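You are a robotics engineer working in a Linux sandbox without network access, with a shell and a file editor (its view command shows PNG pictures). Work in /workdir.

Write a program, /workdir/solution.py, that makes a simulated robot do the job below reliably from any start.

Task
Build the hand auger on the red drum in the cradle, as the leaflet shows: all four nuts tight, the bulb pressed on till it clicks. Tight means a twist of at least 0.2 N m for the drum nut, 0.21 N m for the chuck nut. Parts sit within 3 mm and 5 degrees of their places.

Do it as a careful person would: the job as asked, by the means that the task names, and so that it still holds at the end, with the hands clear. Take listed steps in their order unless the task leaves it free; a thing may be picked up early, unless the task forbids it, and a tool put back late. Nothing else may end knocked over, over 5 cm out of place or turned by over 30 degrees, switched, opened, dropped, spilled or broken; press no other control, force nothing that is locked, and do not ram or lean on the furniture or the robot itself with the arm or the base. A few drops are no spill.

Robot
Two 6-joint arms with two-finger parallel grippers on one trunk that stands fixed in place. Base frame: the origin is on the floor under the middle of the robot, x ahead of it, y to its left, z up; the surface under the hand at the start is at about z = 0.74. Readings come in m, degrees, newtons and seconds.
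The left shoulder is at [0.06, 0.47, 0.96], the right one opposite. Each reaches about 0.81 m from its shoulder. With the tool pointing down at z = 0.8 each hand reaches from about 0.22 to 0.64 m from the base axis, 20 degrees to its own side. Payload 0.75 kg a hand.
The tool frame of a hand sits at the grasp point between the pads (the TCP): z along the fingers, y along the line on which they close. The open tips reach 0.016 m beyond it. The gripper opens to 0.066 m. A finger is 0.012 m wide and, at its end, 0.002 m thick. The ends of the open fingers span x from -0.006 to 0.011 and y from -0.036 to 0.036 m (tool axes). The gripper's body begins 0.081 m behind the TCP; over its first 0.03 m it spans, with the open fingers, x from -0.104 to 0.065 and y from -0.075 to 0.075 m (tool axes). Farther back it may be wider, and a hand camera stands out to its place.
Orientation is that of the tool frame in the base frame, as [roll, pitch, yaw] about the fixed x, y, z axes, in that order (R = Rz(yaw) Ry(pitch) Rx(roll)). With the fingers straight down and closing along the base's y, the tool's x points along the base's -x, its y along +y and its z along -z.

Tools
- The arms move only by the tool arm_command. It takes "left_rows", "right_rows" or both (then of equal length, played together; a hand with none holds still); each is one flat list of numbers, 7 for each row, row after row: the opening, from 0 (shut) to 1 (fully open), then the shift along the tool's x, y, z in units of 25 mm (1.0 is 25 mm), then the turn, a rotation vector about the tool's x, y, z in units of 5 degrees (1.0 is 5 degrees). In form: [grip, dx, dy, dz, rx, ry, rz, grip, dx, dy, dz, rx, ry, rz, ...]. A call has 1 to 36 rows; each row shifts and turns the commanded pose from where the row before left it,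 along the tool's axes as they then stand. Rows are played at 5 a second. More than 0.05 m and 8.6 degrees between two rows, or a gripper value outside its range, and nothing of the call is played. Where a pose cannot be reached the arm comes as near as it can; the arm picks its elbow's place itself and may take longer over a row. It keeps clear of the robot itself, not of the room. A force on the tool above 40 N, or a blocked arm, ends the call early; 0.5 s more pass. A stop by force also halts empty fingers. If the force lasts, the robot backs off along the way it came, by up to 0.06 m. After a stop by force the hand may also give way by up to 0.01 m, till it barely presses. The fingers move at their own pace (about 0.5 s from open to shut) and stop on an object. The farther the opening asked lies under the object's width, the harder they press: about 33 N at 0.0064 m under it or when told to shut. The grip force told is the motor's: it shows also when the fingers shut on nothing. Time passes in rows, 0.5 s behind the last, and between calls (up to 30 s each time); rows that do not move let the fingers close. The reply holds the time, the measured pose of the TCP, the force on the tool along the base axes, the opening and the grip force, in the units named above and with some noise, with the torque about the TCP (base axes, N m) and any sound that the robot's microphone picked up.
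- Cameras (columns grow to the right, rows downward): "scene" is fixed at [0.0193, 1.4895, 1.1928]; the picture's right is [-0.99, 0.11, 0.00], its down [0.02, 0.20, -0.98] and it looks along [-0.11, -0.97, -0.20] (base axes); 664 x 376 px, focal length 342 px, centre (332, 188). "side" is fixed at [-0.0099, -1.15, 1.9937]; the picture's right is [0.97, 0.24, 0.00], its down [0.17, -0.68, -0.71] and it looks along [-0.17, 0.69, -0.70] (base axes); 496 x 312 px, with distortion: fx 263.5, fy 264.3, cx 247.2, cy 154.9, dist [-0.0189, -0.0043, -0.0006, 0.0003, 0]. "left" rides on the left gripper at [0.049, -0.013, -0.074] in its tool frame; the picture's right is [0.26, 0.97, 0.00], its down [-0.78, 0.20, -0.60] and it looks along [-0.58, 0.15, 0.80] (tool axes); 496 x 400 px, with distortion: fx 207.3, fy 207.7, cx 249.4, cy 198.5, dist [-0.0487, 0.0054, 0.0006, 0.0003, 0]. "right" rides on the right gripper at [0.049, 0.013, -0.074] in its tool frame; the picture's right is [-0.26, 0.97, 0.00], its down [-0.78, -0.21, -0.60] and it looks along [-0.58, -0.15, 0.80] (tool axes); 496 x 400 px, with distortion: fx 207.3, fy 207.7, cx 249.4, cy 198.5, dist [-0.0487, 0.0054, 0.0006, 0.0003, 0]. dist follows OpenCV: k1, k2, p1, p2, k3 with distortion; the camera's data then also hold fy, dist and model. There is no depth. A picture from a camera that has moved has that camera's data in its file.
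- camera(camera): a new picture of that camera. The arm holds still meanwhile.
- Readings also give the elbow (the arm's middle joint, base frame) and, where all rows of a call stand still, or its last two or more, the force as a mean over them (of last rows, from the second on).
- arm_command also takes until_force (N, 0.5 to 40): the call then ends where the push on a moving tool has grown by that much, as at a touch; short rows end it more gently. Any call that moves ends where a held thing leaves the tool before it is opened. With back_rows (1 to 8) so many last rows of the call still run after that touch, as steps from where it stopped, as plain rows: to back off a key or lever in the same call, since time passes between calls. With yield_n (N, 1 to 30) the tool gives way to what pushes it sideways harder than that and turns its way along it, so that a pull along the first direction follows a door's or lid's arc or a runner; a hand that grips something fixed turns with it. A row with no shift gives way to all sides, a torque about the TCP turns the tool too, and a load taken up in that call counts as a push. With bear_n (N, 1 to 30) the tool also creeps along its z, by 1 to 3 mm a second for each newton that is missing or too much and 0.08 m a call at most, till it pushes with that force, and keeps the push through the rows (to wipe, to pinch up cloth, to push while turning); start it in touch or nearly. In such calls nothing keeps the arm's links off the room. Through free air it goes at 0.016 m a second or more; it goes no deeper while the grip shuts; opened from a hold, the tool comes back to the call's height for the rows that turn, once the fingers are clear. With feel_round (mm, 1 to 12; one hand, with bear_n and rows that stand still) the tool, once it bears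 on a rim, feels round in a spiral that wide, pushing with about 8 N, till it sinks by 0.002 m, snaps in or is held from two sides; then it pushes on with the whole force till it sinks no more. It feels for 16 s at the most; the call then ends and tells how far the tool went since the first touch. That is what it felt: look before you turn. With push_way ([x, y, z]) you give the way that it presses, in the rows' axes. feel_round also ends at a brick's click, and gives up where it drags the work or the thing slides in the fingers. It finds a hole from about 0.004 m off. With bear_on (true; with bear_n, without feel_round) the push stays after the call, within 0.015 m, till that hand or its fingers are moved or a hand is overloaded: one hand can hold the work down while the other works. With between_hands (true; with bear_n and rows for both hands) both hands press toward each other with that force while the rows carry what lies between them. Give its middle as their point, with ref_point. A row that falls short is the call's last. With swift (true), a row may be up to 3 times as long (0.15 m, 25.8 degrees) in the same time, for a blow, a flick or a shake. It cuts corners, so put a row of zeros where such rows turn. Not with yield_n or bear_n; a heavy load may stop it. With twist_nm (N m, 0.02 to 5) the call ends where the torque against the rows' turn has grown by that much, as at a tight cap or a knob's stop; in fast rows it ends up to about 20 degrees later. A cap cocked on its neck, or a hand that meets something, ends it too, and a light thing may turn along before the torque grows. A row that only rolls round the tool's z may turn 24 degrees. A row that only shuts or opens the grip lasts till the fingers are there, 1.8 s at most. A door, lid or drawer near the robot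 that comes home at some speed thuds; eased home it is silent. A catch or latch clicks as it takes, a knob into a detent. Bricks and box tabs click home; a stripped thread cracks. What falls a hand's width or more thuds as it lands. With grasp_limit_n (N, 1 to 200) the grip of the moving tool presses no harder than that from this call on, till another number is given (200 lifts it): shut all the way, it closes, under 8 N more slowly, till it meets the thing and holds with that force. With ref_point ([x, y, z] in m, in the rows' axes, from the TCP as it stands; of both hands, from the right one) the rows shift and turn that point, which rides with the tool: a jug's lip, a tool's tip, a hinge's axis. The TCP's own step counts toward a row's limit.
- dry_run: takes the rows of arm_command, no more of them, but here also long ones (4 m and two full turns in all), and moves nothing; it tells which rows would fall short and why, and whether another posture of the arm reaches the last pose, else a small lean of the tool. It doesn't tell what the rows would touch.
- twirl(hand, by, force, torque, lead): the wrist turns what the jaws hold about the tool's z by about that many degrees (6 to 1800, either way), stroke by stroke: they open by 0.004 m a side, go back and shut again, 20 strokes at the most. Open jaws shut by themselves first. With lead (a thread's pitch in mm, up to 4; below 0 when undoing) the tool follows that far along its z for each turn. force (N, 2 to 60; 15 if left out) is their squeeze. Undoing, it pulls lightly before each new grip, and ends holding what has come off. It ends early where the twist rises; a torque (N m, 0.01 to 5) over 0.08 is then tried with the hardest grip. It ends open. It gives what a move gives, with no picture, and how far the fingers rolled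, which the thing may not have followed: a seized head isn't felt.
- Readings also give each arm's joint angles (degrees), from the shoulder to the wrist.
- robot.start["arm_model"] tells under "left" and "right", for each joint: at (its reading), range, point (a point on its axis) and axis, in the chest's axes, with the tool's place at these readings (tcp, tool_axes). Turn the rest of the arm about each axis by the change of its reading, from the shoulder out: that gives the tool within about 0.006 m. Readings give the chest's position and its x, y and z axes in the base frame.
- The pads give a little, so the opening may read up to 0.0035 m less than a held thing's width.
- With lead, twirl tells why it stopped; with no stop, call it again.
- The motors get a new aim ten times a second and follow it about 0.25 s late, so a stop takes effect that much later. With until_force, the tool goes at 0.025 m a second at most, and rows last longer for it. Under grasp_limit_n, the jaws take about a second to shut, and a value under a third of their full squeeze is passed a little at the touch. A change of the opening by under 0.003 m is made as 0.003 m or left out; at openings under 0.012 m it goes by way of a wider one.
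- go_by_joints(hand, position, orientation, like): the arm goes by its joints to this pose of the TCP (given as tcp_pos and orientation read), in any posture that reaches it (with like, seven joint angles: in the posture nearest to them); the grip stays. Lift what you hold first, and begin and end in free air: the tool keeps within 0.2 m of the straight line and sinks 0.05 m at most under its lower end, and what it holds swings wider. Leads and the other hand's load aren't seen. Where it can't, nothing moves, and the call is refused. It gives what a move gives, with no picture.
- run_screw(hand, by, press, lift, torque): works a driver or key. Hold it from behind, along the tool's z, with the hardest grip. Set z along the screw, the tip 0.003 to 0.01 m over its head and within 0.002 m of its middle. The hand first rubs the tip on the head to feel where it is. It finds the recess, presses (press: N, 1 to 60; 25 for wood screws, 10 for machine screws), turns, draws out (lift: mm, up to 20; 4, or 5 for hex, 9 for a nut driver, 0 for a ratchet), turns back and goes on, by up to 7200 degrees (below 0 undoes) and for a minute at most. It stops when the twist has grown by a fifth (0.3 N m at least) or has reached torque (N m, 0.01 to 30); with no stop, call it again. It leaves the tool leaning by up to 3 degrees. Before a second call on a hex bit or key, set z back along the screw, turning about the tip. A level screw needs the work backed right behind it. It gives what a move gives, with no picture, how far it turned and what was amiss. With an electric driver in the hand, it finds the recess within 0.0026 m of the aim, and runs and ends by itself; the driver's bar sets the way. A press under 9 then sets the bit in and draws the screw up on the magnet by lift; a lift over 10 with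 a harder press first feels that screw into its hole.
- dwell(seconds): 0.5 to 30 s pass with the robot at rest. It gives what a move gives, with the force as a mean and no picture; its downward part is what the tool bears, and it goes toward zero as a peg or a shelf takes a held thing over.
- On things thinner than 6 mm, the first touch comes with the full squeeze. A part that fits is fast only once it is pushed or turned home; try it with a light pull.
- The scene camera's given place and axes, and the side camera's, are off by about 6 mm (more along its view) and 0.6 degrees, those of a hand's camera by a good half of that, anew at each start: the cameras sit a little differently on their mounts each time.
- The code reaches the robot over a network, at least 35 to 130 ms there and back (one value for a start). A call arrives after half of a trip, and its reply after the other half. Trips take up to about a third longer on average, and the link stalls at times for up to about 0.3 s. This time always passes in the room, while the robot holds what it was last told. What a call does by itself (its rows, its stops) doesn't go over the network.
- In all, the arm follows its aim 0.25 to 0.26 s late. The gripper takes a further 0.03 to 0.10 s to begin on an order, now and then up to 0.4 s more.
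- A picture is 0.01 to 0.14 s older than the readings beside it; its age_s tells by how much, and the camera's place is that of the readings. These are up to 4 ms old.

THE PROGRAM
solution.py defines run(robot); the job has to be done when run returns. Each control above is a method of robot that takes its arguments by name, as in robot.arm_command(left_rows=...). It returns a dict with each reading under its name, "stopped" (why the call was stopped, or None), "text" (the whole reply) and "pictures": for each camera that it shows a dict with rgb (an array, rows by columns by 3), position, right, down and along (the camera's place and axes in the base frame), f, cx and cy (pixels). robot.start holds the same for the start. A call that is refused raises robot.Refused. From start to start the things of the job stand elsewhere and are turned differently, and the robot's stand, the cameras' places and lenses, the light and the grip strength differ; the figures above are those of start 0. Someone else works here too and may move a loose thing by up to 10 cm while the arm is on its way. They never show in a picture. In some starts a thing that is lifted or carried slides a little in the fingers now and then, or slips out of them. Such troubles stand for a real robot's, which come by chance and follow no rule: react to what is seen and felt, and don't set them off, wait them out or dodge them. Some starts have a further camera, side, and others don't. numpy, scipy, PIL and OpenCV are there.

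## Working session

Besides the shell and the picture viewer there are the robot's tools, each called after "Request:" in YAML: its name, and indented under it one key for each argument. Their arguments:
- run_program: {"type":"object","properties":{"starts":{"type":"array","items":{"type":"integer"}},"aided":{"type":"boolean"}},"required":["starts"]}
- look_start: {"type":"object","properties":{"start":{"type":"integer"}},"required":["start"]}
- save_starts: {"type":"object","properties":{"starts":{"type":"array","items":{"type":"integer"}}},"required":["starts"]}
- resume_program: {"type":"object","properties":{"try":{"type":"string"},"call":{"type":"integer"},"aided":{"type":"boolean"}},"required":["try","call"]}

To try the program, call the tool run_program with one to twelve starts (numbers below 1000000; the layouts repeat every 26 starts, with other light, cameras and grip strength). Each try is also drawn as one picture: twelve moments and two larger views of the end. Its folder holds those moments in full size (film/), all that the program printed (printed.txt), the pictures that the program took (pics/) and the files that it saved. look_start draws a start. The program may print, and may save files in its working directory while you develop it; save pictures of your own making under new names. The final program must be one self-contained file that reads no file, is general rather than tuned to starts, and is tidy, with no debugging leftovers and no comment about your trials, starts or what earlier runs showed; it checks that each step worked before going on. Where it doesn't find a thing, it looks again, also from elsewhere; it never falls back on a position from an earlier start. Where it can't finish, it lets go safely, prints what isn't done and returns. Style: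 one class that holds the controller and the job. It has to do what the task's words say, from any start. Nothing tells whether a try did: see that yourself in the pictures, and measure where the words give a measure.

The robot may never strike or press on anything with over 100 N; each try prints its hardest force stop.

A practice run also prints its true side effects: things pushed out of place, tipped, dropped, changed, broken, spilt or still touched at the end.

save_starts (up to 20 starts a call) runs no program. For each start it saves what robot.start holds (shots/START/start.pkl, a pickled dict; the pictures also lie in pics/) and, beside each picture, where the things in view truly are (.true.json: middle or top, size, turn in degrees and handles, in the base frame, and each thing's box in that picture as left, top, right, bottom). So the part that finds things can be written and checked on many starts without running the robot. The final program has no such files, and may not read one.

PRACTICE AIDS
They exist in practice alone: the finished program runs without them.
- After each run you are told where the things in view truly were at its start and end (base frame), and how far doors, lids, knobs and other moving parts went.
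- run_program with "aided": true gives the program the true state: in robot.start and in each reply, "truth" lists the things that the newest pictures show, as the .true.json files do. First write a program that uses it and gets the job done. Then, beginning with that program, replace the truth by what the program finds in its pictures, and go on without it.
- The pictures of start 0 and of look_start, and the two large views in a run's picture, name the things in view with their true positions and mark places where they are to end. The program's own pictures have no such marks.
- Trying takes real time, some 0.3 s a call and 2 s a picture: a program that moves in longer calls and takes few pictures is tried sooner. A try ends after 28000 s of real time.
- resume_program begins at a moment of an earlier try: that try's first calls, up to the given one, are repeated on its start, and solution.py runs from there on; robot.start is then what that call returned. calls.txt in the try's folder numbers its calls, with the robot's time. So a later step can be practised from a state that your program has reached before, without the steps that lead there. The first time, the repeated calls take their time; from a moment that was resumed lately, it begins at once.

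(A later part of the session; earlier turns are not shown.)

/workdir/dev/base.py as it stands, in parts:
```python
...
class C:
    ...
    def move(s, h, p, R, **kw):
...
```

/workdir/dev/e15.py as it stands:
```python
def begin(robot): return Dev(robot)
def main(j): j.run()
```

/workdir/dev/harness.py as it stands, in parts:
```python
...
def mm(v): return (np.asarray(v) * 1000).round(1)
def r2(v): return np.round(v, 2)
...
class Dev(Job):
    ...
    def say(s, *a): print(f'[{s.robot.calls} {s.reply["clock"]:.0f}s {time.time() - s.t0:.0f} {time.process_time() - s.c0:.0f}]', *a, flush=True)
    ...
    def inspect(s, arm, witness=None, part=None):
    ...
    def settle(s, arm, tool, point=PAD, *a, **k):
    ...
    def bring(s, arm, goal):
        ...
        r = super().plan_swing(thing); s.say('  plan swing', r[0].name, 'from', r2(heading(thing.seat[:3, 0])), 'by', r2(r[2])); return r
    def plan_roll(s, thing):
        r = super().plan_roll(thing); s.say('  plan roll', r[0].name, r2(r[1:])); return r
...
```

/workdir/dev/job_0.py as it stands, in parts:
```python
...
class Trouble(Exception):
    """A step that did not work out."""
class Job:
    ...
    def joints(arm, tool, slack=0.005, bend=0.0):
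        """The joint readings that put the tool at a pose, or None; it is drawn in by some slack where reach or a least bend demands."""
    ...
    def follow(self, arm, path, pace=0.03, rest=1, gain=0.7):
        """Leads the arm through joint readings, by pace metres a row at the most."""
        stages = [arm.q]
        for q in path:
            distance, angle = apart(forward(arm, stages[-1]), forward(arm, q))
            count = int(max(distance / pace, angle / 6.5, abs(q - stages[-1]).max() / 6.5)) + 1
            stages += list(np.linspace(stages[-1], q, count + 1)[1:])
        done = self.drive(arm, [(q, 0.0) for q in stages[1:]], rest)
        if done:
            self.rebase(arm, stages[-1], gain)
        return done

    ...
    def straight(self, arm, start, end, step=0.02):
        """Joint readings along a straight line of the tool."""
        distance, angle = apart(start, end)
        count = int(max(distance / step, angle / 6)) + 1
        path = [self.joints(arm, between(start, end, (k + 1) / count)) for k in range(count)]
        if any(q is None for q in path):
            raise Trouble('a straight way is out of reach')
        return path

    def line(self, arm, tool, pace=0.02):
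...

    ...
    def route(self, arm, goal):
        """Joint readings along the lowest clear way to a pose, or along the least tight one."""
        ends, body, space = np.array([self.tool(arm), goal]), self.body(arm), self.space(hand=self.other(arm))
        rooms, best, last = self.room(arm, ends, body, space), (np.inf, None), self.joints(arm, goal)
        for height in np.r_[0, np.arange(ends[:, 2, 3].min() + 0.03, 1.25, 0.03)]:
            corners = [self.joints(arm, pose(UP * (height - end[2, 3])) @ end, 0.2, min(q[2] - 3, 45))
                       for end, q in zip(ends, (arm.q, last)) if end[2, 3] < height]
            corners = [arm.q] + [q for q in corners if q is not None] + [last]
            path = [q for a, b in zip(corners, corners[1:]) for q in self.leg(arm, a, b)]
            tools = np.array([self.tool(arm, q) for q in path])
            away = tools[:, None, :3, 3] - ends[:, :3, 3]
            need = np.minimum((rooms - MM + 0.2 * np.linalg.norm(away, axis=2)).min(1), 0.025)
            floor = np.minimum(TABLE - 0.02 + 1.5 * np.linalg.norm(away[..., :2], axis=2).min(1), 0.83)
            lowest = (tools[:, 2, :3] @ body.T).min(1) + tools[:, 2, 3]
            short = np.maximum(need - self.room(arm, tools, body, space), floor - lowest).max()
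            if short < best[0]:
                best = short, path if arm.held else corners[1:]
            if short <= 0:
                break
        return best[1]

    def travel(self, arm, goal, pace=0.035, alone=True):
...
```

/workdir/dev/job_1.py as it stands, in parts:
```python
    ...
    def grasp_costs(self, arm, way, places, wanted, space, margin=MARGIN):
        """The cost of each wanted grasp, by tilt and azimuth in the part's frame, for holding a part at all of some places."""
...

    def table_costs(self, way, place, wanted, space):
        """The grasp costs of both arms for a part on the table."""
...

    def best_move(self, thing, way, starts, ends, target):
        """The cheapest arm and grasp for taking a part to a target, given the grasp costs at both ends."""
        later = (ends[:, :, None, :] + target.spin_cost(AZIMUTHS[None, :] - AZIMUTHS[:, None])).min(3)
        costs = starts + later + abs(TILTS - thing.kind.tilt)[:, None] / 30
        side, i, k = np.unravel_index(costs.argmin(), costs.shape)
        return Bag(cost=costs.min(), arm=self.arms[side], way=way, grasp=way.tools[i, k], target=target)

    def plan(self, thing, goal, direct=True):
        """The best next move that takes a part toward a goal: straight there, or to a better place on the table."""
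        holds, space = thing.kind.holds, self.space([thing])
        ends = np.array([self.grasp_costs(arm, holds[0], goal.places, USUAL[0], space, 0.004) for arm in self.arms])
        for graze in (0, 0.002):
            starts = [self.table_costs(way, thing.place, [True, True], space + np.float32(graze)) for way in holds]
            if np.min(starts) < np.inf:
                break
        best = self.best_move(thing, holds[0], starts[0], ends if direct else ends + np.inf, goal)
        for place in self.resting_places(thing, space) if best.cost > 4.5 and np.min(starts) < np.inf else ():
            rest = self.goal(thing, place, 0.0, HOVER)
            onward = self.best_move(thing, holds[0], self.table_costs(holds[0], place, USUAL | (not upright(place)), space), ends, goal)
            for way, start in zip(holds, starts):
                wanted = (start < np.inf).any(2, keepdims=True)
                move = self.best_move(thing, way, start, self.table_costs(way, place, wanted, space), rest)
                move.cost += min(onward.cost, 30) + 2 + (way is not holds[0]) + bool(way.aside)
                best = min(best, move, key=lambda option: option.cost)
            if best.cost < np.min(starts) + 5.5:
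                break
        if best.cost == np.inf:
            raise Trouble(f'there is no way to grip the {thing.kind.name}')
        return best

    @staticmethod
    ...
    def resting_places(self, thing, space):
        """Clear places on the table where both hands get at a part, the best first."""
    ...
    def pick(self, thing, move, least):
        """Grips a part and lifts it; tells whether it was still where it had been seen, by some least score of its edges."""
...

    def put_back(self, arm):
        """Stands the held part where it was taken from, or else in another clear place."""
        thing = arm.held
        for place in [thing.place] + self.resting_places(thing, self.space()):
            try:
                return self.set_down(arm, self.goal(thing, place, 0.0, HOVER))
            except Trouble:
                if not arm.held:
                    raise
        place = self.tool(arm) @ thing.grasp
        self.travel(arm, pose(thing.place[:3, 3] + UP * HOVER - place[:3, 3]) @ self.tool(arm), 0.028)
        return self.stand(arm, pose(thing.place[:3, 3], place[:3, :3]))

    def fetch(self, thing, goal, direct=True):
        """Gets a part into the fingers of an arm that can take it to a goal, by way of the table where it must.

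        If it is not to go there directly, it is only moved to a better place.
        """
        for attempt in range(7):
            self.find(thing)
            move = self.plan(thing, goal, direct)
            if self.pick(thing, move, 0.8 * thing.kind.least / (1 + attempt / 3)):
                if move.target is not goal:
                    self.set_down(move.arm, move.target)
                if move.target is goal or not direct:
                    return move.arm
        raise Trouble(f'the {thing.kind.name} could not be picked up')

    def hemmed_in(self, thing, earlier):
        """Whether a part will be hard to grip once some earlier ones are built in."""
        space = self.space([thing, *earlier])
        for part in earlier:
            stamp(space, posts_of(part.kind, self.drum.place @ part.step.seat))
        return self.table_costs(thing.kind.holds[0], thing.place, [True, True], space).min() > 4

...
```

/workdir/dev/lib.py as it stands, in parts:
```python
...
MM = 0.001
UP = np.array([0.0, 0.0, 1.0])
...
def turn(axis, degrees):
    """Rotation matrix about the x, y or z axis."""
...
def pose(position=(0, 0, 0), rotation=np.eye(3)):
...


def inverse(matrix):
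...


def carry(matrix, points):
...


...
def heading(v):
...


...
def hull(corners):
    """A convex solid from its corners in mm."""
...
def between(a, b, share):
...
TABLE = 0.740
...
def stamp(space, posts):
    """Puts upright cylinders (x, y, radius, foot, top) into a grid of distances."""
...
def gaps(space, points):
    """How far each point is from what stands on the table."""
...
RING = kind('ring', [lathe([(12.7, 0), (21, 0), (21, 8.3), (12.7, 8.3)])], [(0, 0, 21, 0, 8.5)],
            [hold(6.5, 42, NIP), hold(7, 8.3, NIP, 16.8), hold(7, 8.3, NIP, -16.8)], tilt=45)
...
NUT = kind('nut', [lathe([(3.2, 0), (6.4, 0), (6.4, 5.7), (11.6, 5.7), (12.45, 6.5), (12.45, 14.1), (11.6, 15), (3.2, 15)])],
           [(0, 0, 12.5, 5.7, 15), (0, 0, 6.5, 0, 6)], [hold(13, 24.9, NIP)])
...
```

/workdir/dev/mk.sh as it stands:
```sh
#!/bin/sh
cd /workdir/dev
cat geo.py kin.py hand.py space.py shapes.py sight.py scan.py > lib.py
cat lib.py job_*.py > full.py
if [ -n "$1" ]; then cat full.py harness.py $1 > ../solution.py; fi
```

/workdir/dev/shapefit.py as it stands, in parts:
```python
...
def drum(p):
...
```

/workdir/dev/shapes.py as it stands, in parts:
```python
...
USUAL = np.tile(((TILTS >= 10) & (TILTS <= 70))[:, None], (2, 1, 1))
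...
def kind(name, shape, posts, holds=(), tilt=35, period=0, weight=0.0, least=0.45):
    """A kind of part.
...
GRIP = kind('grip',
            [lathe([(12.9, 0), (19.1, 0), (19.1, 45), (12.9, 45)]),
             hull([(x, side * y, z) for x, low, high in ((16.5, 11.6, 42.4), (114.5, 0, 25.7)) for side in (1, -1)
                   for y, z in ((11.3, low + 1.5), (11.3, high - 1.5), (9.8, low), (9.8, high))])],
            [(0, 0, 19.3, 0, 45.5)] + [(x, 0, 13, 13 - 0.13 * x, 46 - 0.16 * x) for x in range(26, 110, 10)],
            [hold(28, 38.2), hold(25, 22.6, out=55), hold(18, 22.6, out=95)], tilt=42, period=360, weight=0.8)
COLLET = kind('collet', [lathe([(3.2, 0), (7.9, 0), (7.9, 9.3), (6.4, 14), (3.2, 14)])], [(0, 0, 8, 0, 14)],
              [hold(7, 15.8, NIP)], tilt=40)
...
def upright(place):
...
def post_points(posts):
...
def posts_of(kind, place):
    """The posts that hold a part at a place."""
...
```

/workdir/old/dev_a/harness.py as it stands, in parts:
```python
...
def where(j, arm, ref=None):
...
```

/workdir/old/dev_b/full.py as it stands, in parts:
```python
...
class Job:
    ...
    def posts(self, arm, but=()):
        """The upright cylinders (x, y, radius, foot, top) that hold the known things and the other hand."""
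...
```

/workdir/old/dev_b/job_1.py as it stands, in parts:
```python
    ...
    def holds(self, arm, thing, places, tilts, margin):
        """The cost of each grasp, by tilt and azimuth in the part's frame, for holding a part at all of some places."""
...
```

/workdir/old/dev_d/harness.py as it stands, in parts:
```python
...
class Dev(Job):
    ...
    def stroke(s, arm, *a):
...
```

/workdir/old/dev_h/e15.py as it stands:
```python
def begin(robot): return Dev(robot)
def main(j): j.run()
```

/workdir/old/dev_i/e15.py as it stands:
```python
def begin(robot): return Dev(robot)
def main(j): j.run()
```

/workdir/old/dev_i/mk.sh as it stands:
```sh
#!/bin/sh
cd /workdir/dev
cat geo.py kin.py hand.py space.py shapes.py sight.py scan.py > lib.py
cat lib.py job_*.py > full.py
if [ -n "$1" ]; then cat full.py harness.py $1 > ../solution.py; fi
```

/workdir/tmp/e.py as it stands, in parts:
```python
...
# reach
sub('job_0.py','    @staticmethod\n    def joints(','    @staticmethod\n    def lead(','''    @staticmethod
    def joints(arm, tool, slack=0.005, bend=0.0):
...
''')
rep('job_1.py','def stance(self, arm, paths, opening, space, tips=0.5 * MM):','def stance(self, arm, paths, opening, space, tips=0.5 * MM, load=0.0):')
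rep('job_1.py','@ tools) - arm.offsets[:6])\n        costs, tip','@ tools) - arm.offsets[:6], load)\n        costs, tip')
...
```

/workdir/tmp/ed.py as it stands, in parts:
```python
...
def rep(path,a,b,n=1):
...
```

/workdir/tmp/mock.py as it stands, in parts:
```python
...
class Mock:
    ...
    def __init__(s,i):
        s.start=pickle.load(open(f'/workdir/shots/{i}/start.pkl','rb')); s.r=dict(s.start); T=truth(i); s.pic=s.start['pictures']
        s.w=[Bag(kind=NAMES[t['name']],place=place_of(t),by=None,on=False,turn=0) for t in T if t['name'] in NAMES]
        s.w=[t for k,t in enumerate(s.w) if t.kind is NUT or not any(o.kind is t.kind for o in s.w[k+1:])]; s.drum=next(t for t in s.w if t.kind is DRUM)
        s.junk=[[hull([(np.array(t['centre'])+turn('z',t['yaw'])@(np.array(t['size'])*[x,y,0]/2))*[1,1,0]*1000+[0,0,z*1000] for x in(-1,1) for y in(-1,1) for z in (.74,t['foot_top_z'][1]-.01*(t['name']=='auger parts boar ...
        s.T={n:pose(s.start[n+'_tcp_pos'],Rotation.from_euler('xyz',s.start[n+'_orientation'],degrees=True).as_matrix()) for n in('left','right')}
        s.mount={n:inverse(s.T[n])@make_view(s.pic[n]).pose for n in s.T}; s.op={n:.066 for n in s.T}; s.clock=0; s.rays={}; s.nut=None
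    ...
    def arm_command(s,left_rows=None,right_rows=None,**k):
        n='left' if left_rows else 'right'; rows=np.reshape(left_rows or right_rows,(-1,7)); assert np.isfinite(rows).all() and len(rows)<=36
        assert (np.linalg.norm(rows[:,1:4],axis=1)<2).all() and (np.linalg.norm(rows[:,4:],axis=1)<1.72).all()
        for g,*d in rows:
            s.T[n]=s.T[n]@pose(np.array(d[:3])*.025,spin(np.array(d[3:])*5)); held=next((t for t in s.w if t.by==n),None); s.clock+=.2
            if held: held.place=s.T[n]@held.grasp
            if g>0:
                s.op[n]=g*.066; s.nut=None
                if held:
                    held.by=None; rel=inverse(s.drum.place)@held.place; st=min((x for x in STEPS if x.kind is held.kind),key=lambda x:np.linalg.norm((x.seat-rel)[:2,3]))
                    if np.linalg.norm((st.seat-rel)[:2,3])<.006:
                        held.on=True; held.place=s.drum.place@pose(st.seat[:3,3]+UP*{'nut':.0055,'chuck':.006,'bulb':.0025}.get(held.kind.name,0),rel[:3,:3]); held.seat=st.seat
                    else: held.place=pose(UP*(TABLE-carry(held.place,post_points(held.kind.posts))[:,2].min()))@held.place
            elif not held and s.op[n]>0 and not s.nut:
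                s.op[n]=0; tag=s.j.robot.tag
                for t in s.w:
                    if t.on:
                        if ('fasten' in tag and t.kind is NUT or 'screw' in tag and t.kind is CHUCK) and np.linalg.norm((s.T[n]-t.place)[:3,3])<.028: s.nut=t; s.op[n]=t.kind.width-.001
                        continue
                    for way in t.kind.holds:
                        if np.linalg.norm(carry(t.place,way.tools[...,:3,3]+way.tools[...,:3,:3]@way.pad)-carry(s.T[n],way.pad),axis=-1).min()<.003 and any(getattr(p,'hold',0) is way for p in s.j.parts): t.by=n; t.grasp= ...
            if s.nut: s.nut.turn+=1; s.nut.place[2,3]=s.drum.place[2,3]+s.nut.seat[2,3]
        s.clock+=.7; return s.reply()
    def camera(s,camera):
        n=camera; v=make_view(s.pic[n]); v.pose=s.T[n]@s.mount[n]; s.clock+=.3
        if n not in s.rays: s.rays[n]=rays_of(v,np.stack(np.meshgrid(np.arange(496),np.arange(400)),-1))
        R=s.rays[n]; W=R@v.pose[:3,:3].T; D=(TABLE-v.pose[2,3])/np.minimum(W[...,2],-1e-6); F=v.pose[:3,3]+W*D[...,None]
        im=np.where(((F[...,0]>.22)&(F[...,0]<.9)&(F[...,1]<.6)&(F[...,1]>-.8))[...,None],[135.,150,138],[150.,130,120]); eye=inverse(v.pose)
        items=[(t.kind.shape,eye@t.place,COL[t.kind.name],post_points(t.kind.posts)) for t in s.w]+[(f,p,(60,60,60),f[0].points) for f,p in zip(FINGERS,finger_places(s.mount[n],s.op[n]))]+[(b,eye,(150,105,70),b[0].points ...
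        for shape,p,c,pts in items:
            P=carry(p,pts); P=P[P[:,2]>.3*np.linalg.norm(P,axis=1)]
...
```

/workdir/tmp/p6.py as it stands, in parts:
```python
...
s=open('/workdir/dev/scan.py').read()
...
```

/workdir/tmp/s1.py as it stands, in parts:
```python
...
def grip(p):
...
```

```bash
cd /workdir; cp -r dev old/dev_j; cat tmp/ed.py; cd tmp; cat > e_r.py <<'E'
from ed import *
rep('job_0.py','''        stages = [arm.q]
        for q in path:
            distance''','''        stages = [arm.q]
        for q in path:
            if q is None:
                raise Trouble('a way is out of reach')
            distance''')
rep('job_0.py','''        path = [self.joints(arm, between(start, end, (k + 1) / count)) for k in range(count)]
        if any(q is None for q in path):
            raise Trouble('a straight way is out of reach')
        return path
''','''        return [self.joints(arm, between(start, end, (k + 1) / count)) for k in range(count)]
''')
rep('job_1.py','''        if best.cost == np.inf:
            raise Trouble(f'there is no way to grip the {thing.kind.name}')
        return best
''','''        return best
''')
rep('job_1.py','''    def best_move(self''','''    def least_cost(self, thing, place, space):
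        """The cost of the best grasp of any sort for a part on the table."""
        return min(self.table_costs(way, place, USUAL | (not upright(place)), space).min() for way in thing.kind.holds)

    def best_move(self''')
rep('job_1.py','''    def put_back(self, arm):
        """Stands the held part where it was taken from, or else in another clear place."""
        thing = arm.held
        for place in [thing.place] + self.resting_places(thing, self.space()):
''','''    def put_back(self, arm, shunned=lambda place: False):
        """Stands the held part where it was taken from, or else in another clear place; shunned places come last."""
        thing = arm.held
        for place in sorted([thing.place] + self.resting_places(thing, self.space()), key=shunned):
''')
rep('job_1.py','''            if self.pick(thing, move, 0.8 * thing.kind.least / (1 + attempt / 3)):
''','''            if move.cost == np.inf and not direct:
                break
            if move.cost == np.inf:
                self.rake_out(thing)
            elif self.pick(thing, move, 0.8 * thing.kind.least / (1 + attempt / 3)):
''')
rep('job_1.py','''    def hemmed_in(self''','''    def plan_rake(self, thing, rake):
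        """The cost of the best stroke of the pistol grip's handle that frees a part, the grip's places on it and the part's last."""
        space, best, ends = self.space([thing, rake]), (np.inf, [], None), {}
        *middle, radius, foot, _ = posts_of(thing.kind, thing.place)[0]
        start, body = np.array([*middle, min(foot, thing.place[2, 3])]), post_points(GRIP.posts)
        for arm, way, bend, face in product(self.arms, range(0, 360, 5), (0, -1.5, 1.5, -3, 3), RAKE_FACES):
            step, costs, places, room = pose([0.01, 0, 0], turn('z', bend)), np.where(USUAL[0], 0.0, np.inf), [], 0.008
            spot = pose(start, turn('z', way)) @ inverse(step)
            while len(places) < 18 and (len(places) < 2 or gaps(space, spot[:3, 3] + UP * 0.004) > radius - 0.005):
                places.append(spot @ pose([-radius, 0, MM]) @ face)
                room = min(room, gaps(space, carry(places[-1], body)).min())
                costs = np.maximum(costs, self.grasp_costs(arm, GRIP.holds[0], places[-1:], (costs < np.inf) & (room > 0), space, 0.004))
                if costs.min() == np.inf:
                    break
                end, cell = pose(spot[:3, 3] - start) @ thing.place, tuple(spot[:2, 3].round(2))
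                if cell not in ends:
                    ends[cell] = self.least_cost(thing, end, space)
                best = min(best, (ends[cell] + costs.min() - 200 * room, list(places), end), key=lambda stroke: stroke[0])
                spot = spot @ step
        return best

    def rake_out(self, thing):
        """Pushes a small part that the fingers cannot get at into the open, with the handle of the pistol grip."""
        rake = next(part for part in self.parts if part.kind is GRIP)
        cost, places, end = self.plan_rake(thing, rake) if rake.seat is None and thing.kind.bulk < GRIP.bulk else (np.inf, [], None)
        if cost == np.inf:
            raise Trouble(f'there is no way to grip the {thing.kind.name}')
        goal = self.goal(rake, places[0], 0.0, 0.03)
        goal.places += places[1:]
        arm = self.fetch(rake, goal)
        self.bring(arm, goal)
        shift = pose((self.inspect(arm).site - self.drum.place)[:3, 3])
        tools = [shift @ place @ inverse(rake.grasp) for place in places]
        self.line(arm, pose(UP * 0.003) @ tools[0], 0.01)
        self.settle(arm, tools[0], carry(rake.grasp, [0.1, 0, 0]), MM, MM, 3)
        for tool in tools[1:] + tools[-3:0:-2] + [tools[0], pose(UP * 0.03) @ tools[0]]:
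            self.line(arm, tool, 0.006)
        thing.place, space = end, self.space([thing])
        self.put_back(arm, lambda place: self.least_cost(thing, end, stamp(space.copy(), posts_of(GRIP, place))) > cost + 2)

    def hemmed_in(self''')
rep('shapes.py','''COLLET = kind(''','''RAKE_FACES = [pose([-0.1145, 0, 0])] + [pose([-0.0113, 0, 0], turn('z', side)) @ pose([-0.1, 0, 0]) for side in (90, -90)]
COLLET = kind(''')
rep('harness.py','< 4800','< 6000')
rep('harness.py','''    def plan_roll(s''','''    def plan_rake(s, thing, rake):
        r = super().plan_rake(thing, rake); s.say('  plan rake', r2(r[0]), *((len(r[1]), mm(r[1][0][:3, 3]), [round(heading(r[1][k][:3, 0])) for k in (0, -1)], 'end', mm(r[2][:3, 3])) if r[1] else ())); return r
    def plan_roll(s''')
E
python e_r.py; cd ..; sh dev/mk.sh; grep -n "bulk" dev/*.py | grep -v "full\|lib" | head -20
```

```text
def sub(path, a, b, new):
    path='/workdir/dev/'+path; s=open(path).read(); i=s.index(a); k=s.index(b,i+1) if b else len(s)
    open(path,'w').write(s[:i]+new+s[k:])
def rep(path,a,b,n=1):
    path='/workdir/dev/'+path; s=open(path).read(); assert a in s,(path,a); open(path,'w').write(s.replace(a,b) if n==0 else s.replace(a,b,n))
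dev/job_1.py:273:        cost, places, end = self.plan_rake(thing, rake) if rake.seat is None and thing.kind.bulk < GRIP.bulk else (np.inf, [], None)
dev/job_1.py:300:            if thing.kind.bulk < COIL.bulk and thing.place is not None and self.hemmed_in(thing, loose[:k]):
dev/job_4.py:55:        for thing in sorted((part for part in self.parts if part.seat is None), key=lambda part: -part.kind.bulk):
dev/job_4.py:78:        spot, others = np.array([-0.02, 0, 0.05 + thing.kind.bulk + 0.25 * height + 0.02]), self.space([thing])
dev/job_4.py:102:                if other.seat is None and apart(other.place, thing.place)[0] < 0.08 + other.kind.bulk:
dev/job_4.py:107:            near = np.linalg.norm(SPOTS[..., :2] - thing.place[:2, 3], axis=2) < (0.13 if thing.kind is GRIP else 0.02 + thing.kind.bulk)
dev/scan.py:184:    views, large = best_views(kind, place, views), kind.bulk > 0.03
dev/shapes.py:46:               weight=weight, least=least, bulk=posts[0, 2] + 0.02 * (period == 360))
```

```bash
cd /workdir/tmp; cat > e_r.py <<'E'
from ed import *
rep('job_1.py','''    def put_back(self, arm, shunned=lambda place: False):
        """Stands the held part where it was taken from, or else in another clear place; shunned places come last."""
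''','''    def put_back(self, arm, cost=lambda place: 0):
        """Stands the held part where it was taken from, or else in another clear place; costly places come last."""
''')
rep('job_1.py','key=shunned','key=cost')
rep('job_1.py','''self.least_cost(thing, end, stamp(space.copy(), posts_of(GRIP, place))) > cost + 2)''','''max(self.least_cost(thing, end, stamp(space.copy(), posts_of(GRIP, place))), 3))''')
s=open('mock.py').read()
s=s.replace("            if held: held.place=s.T[n]@held.grasp\n","""            if held: held.place=s.T[n]@held.grasp
            if held and held.kind is GRIP and held.place[2,3]<TABLE+.007:
                for t in s.w:
                    if t.kind in (NUT,RING) and not t.on:
                        p=carry(inverse(held.place),t.place[:3,3])[:2]; d=p-np.clip(p,[0,-.0113],[.1145,.0113]); a=np.linalg.norm(d)
                        if 0<a<t.kind.posts[0,2]: t.place=pose(held.place[:3,:3]@[*(d/a*(t.kind.posts[0,2]-a)),0]*[1,1,0])@t.place
""").replace("t.kind in (NUT,RING)","(t.kind is NUT or t.kind is RING)")
s=s.replace("        s.T={n:pose","        if i in (1,4): x,y0,y1={1:(725,25,420),4:(695,-150,220)}[i]; s.junk.append([hull([(x+a+(z-740)*.3,y,z) for a in (0,5) for y in (y0,y1) for z in (740,1000)])])\n        s.T={n:pose")
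s=s.replace("[(b,eye,(150,105,70),b[0].points) for b in s.junk]","[(b,eye,(150,105,70) if b[0].points[:,2].max()<.8 else (225,215,220),b[0].points) for b in s.junk]")
open('mock.py','w').write(s)
E
python e_r.py; cd ..; sh dev/mk.sh; (python tmp/mock.py 1 > tmp/mock1.log 2>&1 &) ; python tmp/mock.py 4; sleep 20; cat tmp/mock1.log
```

```text
4 steps 19 clock 1950 ['[80 154s 86 85] recover the ring could not be picked up [None, None]\n', '[113 213s 95 94] recover the ring could not be picked up [None, None]\n', '[873 1944s 226 223] recover  [None, None]\n']
1 steps 19 clock 1992 ['[77 149s 85 84] recover the nut could not be picked up [None, None]\n', '[109 207s 93 92] recover the nut could not be picked up [None, None]\n', '[892 1986s 231 229] recover  [None, None]\n']
```

```bash
cd /workdir; grep -B6 -A32 "plan rake" tmp/mock1/out.txt | cut -c1-200;  grep -B6 -A32 "plan rake" tmp/mock4/out.txt | cut -c1-200
```

```text
[251 606s 129 127]   plan roll left [59.97 35.   -1.  ]
[253 610s 130 128]   inspect [-0.1 -0.   0. ] [ 0.  -0.1 -0. ] cable [0. 0.] [0.86 0.   0.89] seat 9.8 None
[280 790s 130 128] MARK 06
[280 790s 130 128] ===== 07start_nut nut
[284 803s 132 130] find nut moved [ 0.  0. -0.] 0.89 
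[284 803s 132 130] plan nut [648.  72. 740.] left cost inf hold 0 tilt -45 az 0 direct
[284 803s 147 143]   plan rake 0.62 18 [548.8  37.1 741.3] [38, -13] end [682.1 -79.6 740.3]
[289 817s 154 150] find grip moved [-0.  0.  0.] 0.95 
[289 817s 155 150] plan grip [ 600. -110.  740.] right cost 4.25 hold 0 tilt 40 az 85 ('via', array([280.,   0., 740.]), array([0., 0., 1.]))
[291 820s 155 151]   confirm True [-0.1  0.  -0. ] [0.91] 
[293 822s 155 151]   confirm True [0. 0. 0.] [0.91 0.91] 
[297 827s 156 151]   grasp 0.1 0.84 open 0.0372 0.0 lean [-0.1 -0.2]  yaw 100 0
[299 835s 156 152]   grasp 0.0 0.83 open 0.0372 0.0 lean [-0. -0.]  yaw 120 0
[299 835s 156 152]   bring az -255 q [  53.   33.  101.   62.   35. -101.] turned 0
[303 842s 156 152]   lower [ 0.  0. -0.] -> [0. 0. 0.] foot z -70.1 F [1.2, 0.4, 0.2]
[311 860s 162 158] find grip moved [0. 0. 1.] 0.93 
[311 860s 163 158] plan grip [280.   0. 741.] right cost 0.97 hold 0 tilt 40 az 145 direct
[314 870s 163 159]   confirm True [-0.2 -0.2 -0.2] [0.92] 
[316 873s 163 159]   confirm True [-0. -0.  0.] [0.92 0.92] 
[320 877s 164 159]   grasp 0.2 0.84 open 0.0372 0.0 lean [ 0.3 -0. ]  yaw 120 0
[323 889s 165 160]   grasp 0.1 0.84 open 0.0372 0.0 lean [0.1 0.2]  yaw 38 0
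[323 889s 165 160]   bring az 63 q [ 42.  62.  45.  22.  37. -34.] turned 0
[324 889s 165 161]   inspect [-0.   0.1  0.1] [ 0.  -0.   0.2] cable [0. 0.] part [-0.  0.  0.] [ 0.  0. -0.] [0.96 0.   0.84]
[356 937s 167 162]   grasp 0.1 0.85 open 0.0372 0.0 lean [ 0.2 -0. ]  yaw 120 0
[356 937s 167 162]   bring az -215 q [  50.   46.   75.   43.   69. -114.] turned 0
[360 944s 167 162]   lower [ 0.  0. -0.] -> [0. 0. 0.] foot z -69.1 F [1.2, 0.4, 0.2]
[367 959s 168 164] find nut moved [-8.  2. -0.] 0.91 
[367 959s 168 164] plan nut [674. -78. 740.] right cost 1.44 hold 0 tilt 45 az 35 direct
[369 962s 168 164]   confirm True [-0.2 -0.   0.1] [0.84] 
[371 964s 169 164]   confirm True [-0. -0.  0.] [0.84 0.9 ] 
[375 969s 169 165]   grasp 0.4 0.8 open 0.0239 0.0 lean [-0.1 -0.2] 
[377 974s 169 165]   grasp 0.1 0.8 open 0.0239 0.0 lean [-0.  -0.1] 
[377 974s 169 165]   bring az 70 q [ 48.  51.  57.  29.  33. -42.] turned 35
[379 976s 170 166]   grasp 0.0 0.8 open 0.0239 0.0 lean [-0.  0.] 
[380 976s 170 167]   inspect [-0.1 -0.1  0.1] [ 0.1 -0.   0. ] cable [0.  0.1] part [0. 0. 0.] [-0. -0.  0.] [0.9 1.  0.8]
[384 983s 171 167]   lower [ 0.   0.  -0.2] -> [ 0. -0.  0.] foot z 7.3 F [1.2, 0.4, 0.2]
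[390 995s 171 168]   inspect [-0.  -0.   0.2] [-0.  0. -0.] cable [0.  0.1] [0.88 1.   0.89] seat 9.8 None
[390 995s 171 168]   plan roll left [-130.03  -48.      1.  ]
[392 1000s 172 169]   inspect [-0.  -0.1  0.2] [ 0.  -0.1 -0. ] cable [0. 0.] [0.89 0.   0.89] seat 9.9 None
[504 1231s 147 148]   inspect [-0.1  0.   0. ] [ 0. -0. -0.] cable [-0.  0.] [0.93 1.   0.88] seat 4.3 None
[514 1242s 148 148]   wrench [0.3 0.3 0.3 0.3 0.3 0.3] idle [-0.08 -0.08] 0.0239
[516 1245s 148 148] MARK 10
[516 1245s 148 148] ===== 11slide_on ring
[522 1264s 149 149] find ring moved [ 0. -0. -0.] 0.91 
[522 1264s 149 149] plan ring [604.  96. 740.] left cost inf hold 0 tilt -45 az 0 direct
[522 1264s 154 154]   plan rake 1.0 7 [604.4 -49.4 740.8] [90, 90] end [604.4 146.1 739.8]
[526 1273s 161 161] find grip moved [-0. -0.  0.] 0.89 
[526 1273s 164 164] plan grip [ 646. -126.  740.] right cost 6.3 hold 0 tilt 35 az 42 ('via', array([340.,  40., 740.]), array([0., 0., 1.]))
[528 1275s 165 164]   confirm True [0.  0.  0.1] [0.89] 
[530 1277s 165 165]   confirm True [ 0.  0. -0.] [0.89 0.89] 
[534 1282s 166 165]   grasp 0.0 0.74 open 0.0372 0.0 lean [-0.   0.1]  yaw -153 0
[537 1291s 166 166]   grasp 0.0 0.76 open 0.0372 0.0 lean [-0.  0.]  yaw 150 0
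[537 1291s 166 166]   bring az -15 q [ 73.  56.  53. -37.  73. 100.] turned 0
[541 1299s 166 166]   lower [ 0.  0. -0.] -> [ 0. -0. -0.] foot z -70.1 F [0.2, -0.5, 0.4]
[549 1316s 173 172] find grip moved [ 0. -0.  1.] 0.94 
[549 1316s 174 173] plan grip [340.  40. 741.] right cost 3.24 hold 0 tilt 50 az 120 direct
[552 1327s 174 173]   confirm True [-0.1  0.4 -0.2] [0.92] 
[554 1329s 175 173]   confirm True [ 0.  -0.   0.1] [0.92 0.94] 
[558 1334s 175 174]   grasp 0.1 0.94 open 0.0372 0.0 lean [-0.1  0. ]  yaw 150 0
[561 1344s 176 175]   grasp 0.1 0.93 open 0.0372 0.0 lean [0. 0.]  yaw 90 0
[561 1344s 176 175]   bring az 60 q [ 31.  56.  63.  57.  26. -73.] turned 0
[562 1344s 176 175]   inspect [-0.1 -0.  -0. ] [-0. -0. -0.] cable [0. 0.] part [-0. -0.  0.] [0. 0. 0.] [1.   0.   0.93]
[577 1374s 179 177]   grasp 0.0 0.94 open 0.0372 0.0 lean [-0.1 -0. ]  yaw 150 0
[577 1374s 179 177]   bring az -240 q [  46.   50.   74.   60.   58. -109.] turned 0
[581 1381s 179 177]   lower [ 0.  0. -0.] -> [-0. -0.  0.] foot z -69.2 F [0.2, -0.5, 0.4]
[589 1398s 180 178] find ring moved [ 0. -0. -0.] 0.87 
[589 1398s 181 179] plan ring [604. 146. 740.] left cost 6.57 hold 1 tilt 45 az -85 ('via', array([300., 160., 740.]), array([0., 0., 1.]))
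[592 1407s 182 180]   confirm True [-0.2  0.1  0.3] [0.99] 
[594 1409s 182 181]   confirm True [-0.   0.1  0.1] [0.98 0.93] 
[598 1414s 183 181]   grasp 0.4 0.89 open 0.0073 0.0 lean [0.  0.5] 
[601 1427s 183 182]   grasp 0.3 0.92 open 0.0073 0.0 lean [-0. -0.] 
[601 1427s 183 182]   bring az -155 q [-35.  41.  92. -39.  76. 140.] turned -70
[605 1434s 183 182]   lower [ 0.1 -0.  -0. ] -> [-0.  0.  0.] foot z -70.1 F [-0.2, -0.5, 0.4]
[612 1446s 184 183] find ring moved [ 1. -0. -1.] 0.95 
[612 1446s 185 184] plan ring [301. 160. 739.] left cost 1.19 hold 0 tilt 25 az 160 direct
[614 1452s 186 184]   confirm True [-1.2  0.4  0.2] [0.97] 
[616 1454s 186 185]   confirm True [ 0.4 -0.1  0.7] [0.92 0.98] 
[620 1459s 186 185]   grasp 0.3 0.99 open 0.041 0.0 lean [-0.3 -0. ] 
```

```bash
cd /workdir; sh dev/mk.sh e15.py; python -c "import ast;ast.parse(open('solution.py').read())"; cp -r dev old/dev_k; df -h /workdir | tail -1; du -sh runs
```

```text
/dev/vda        252G   14G   69G  17% /
9.7G	runs
```

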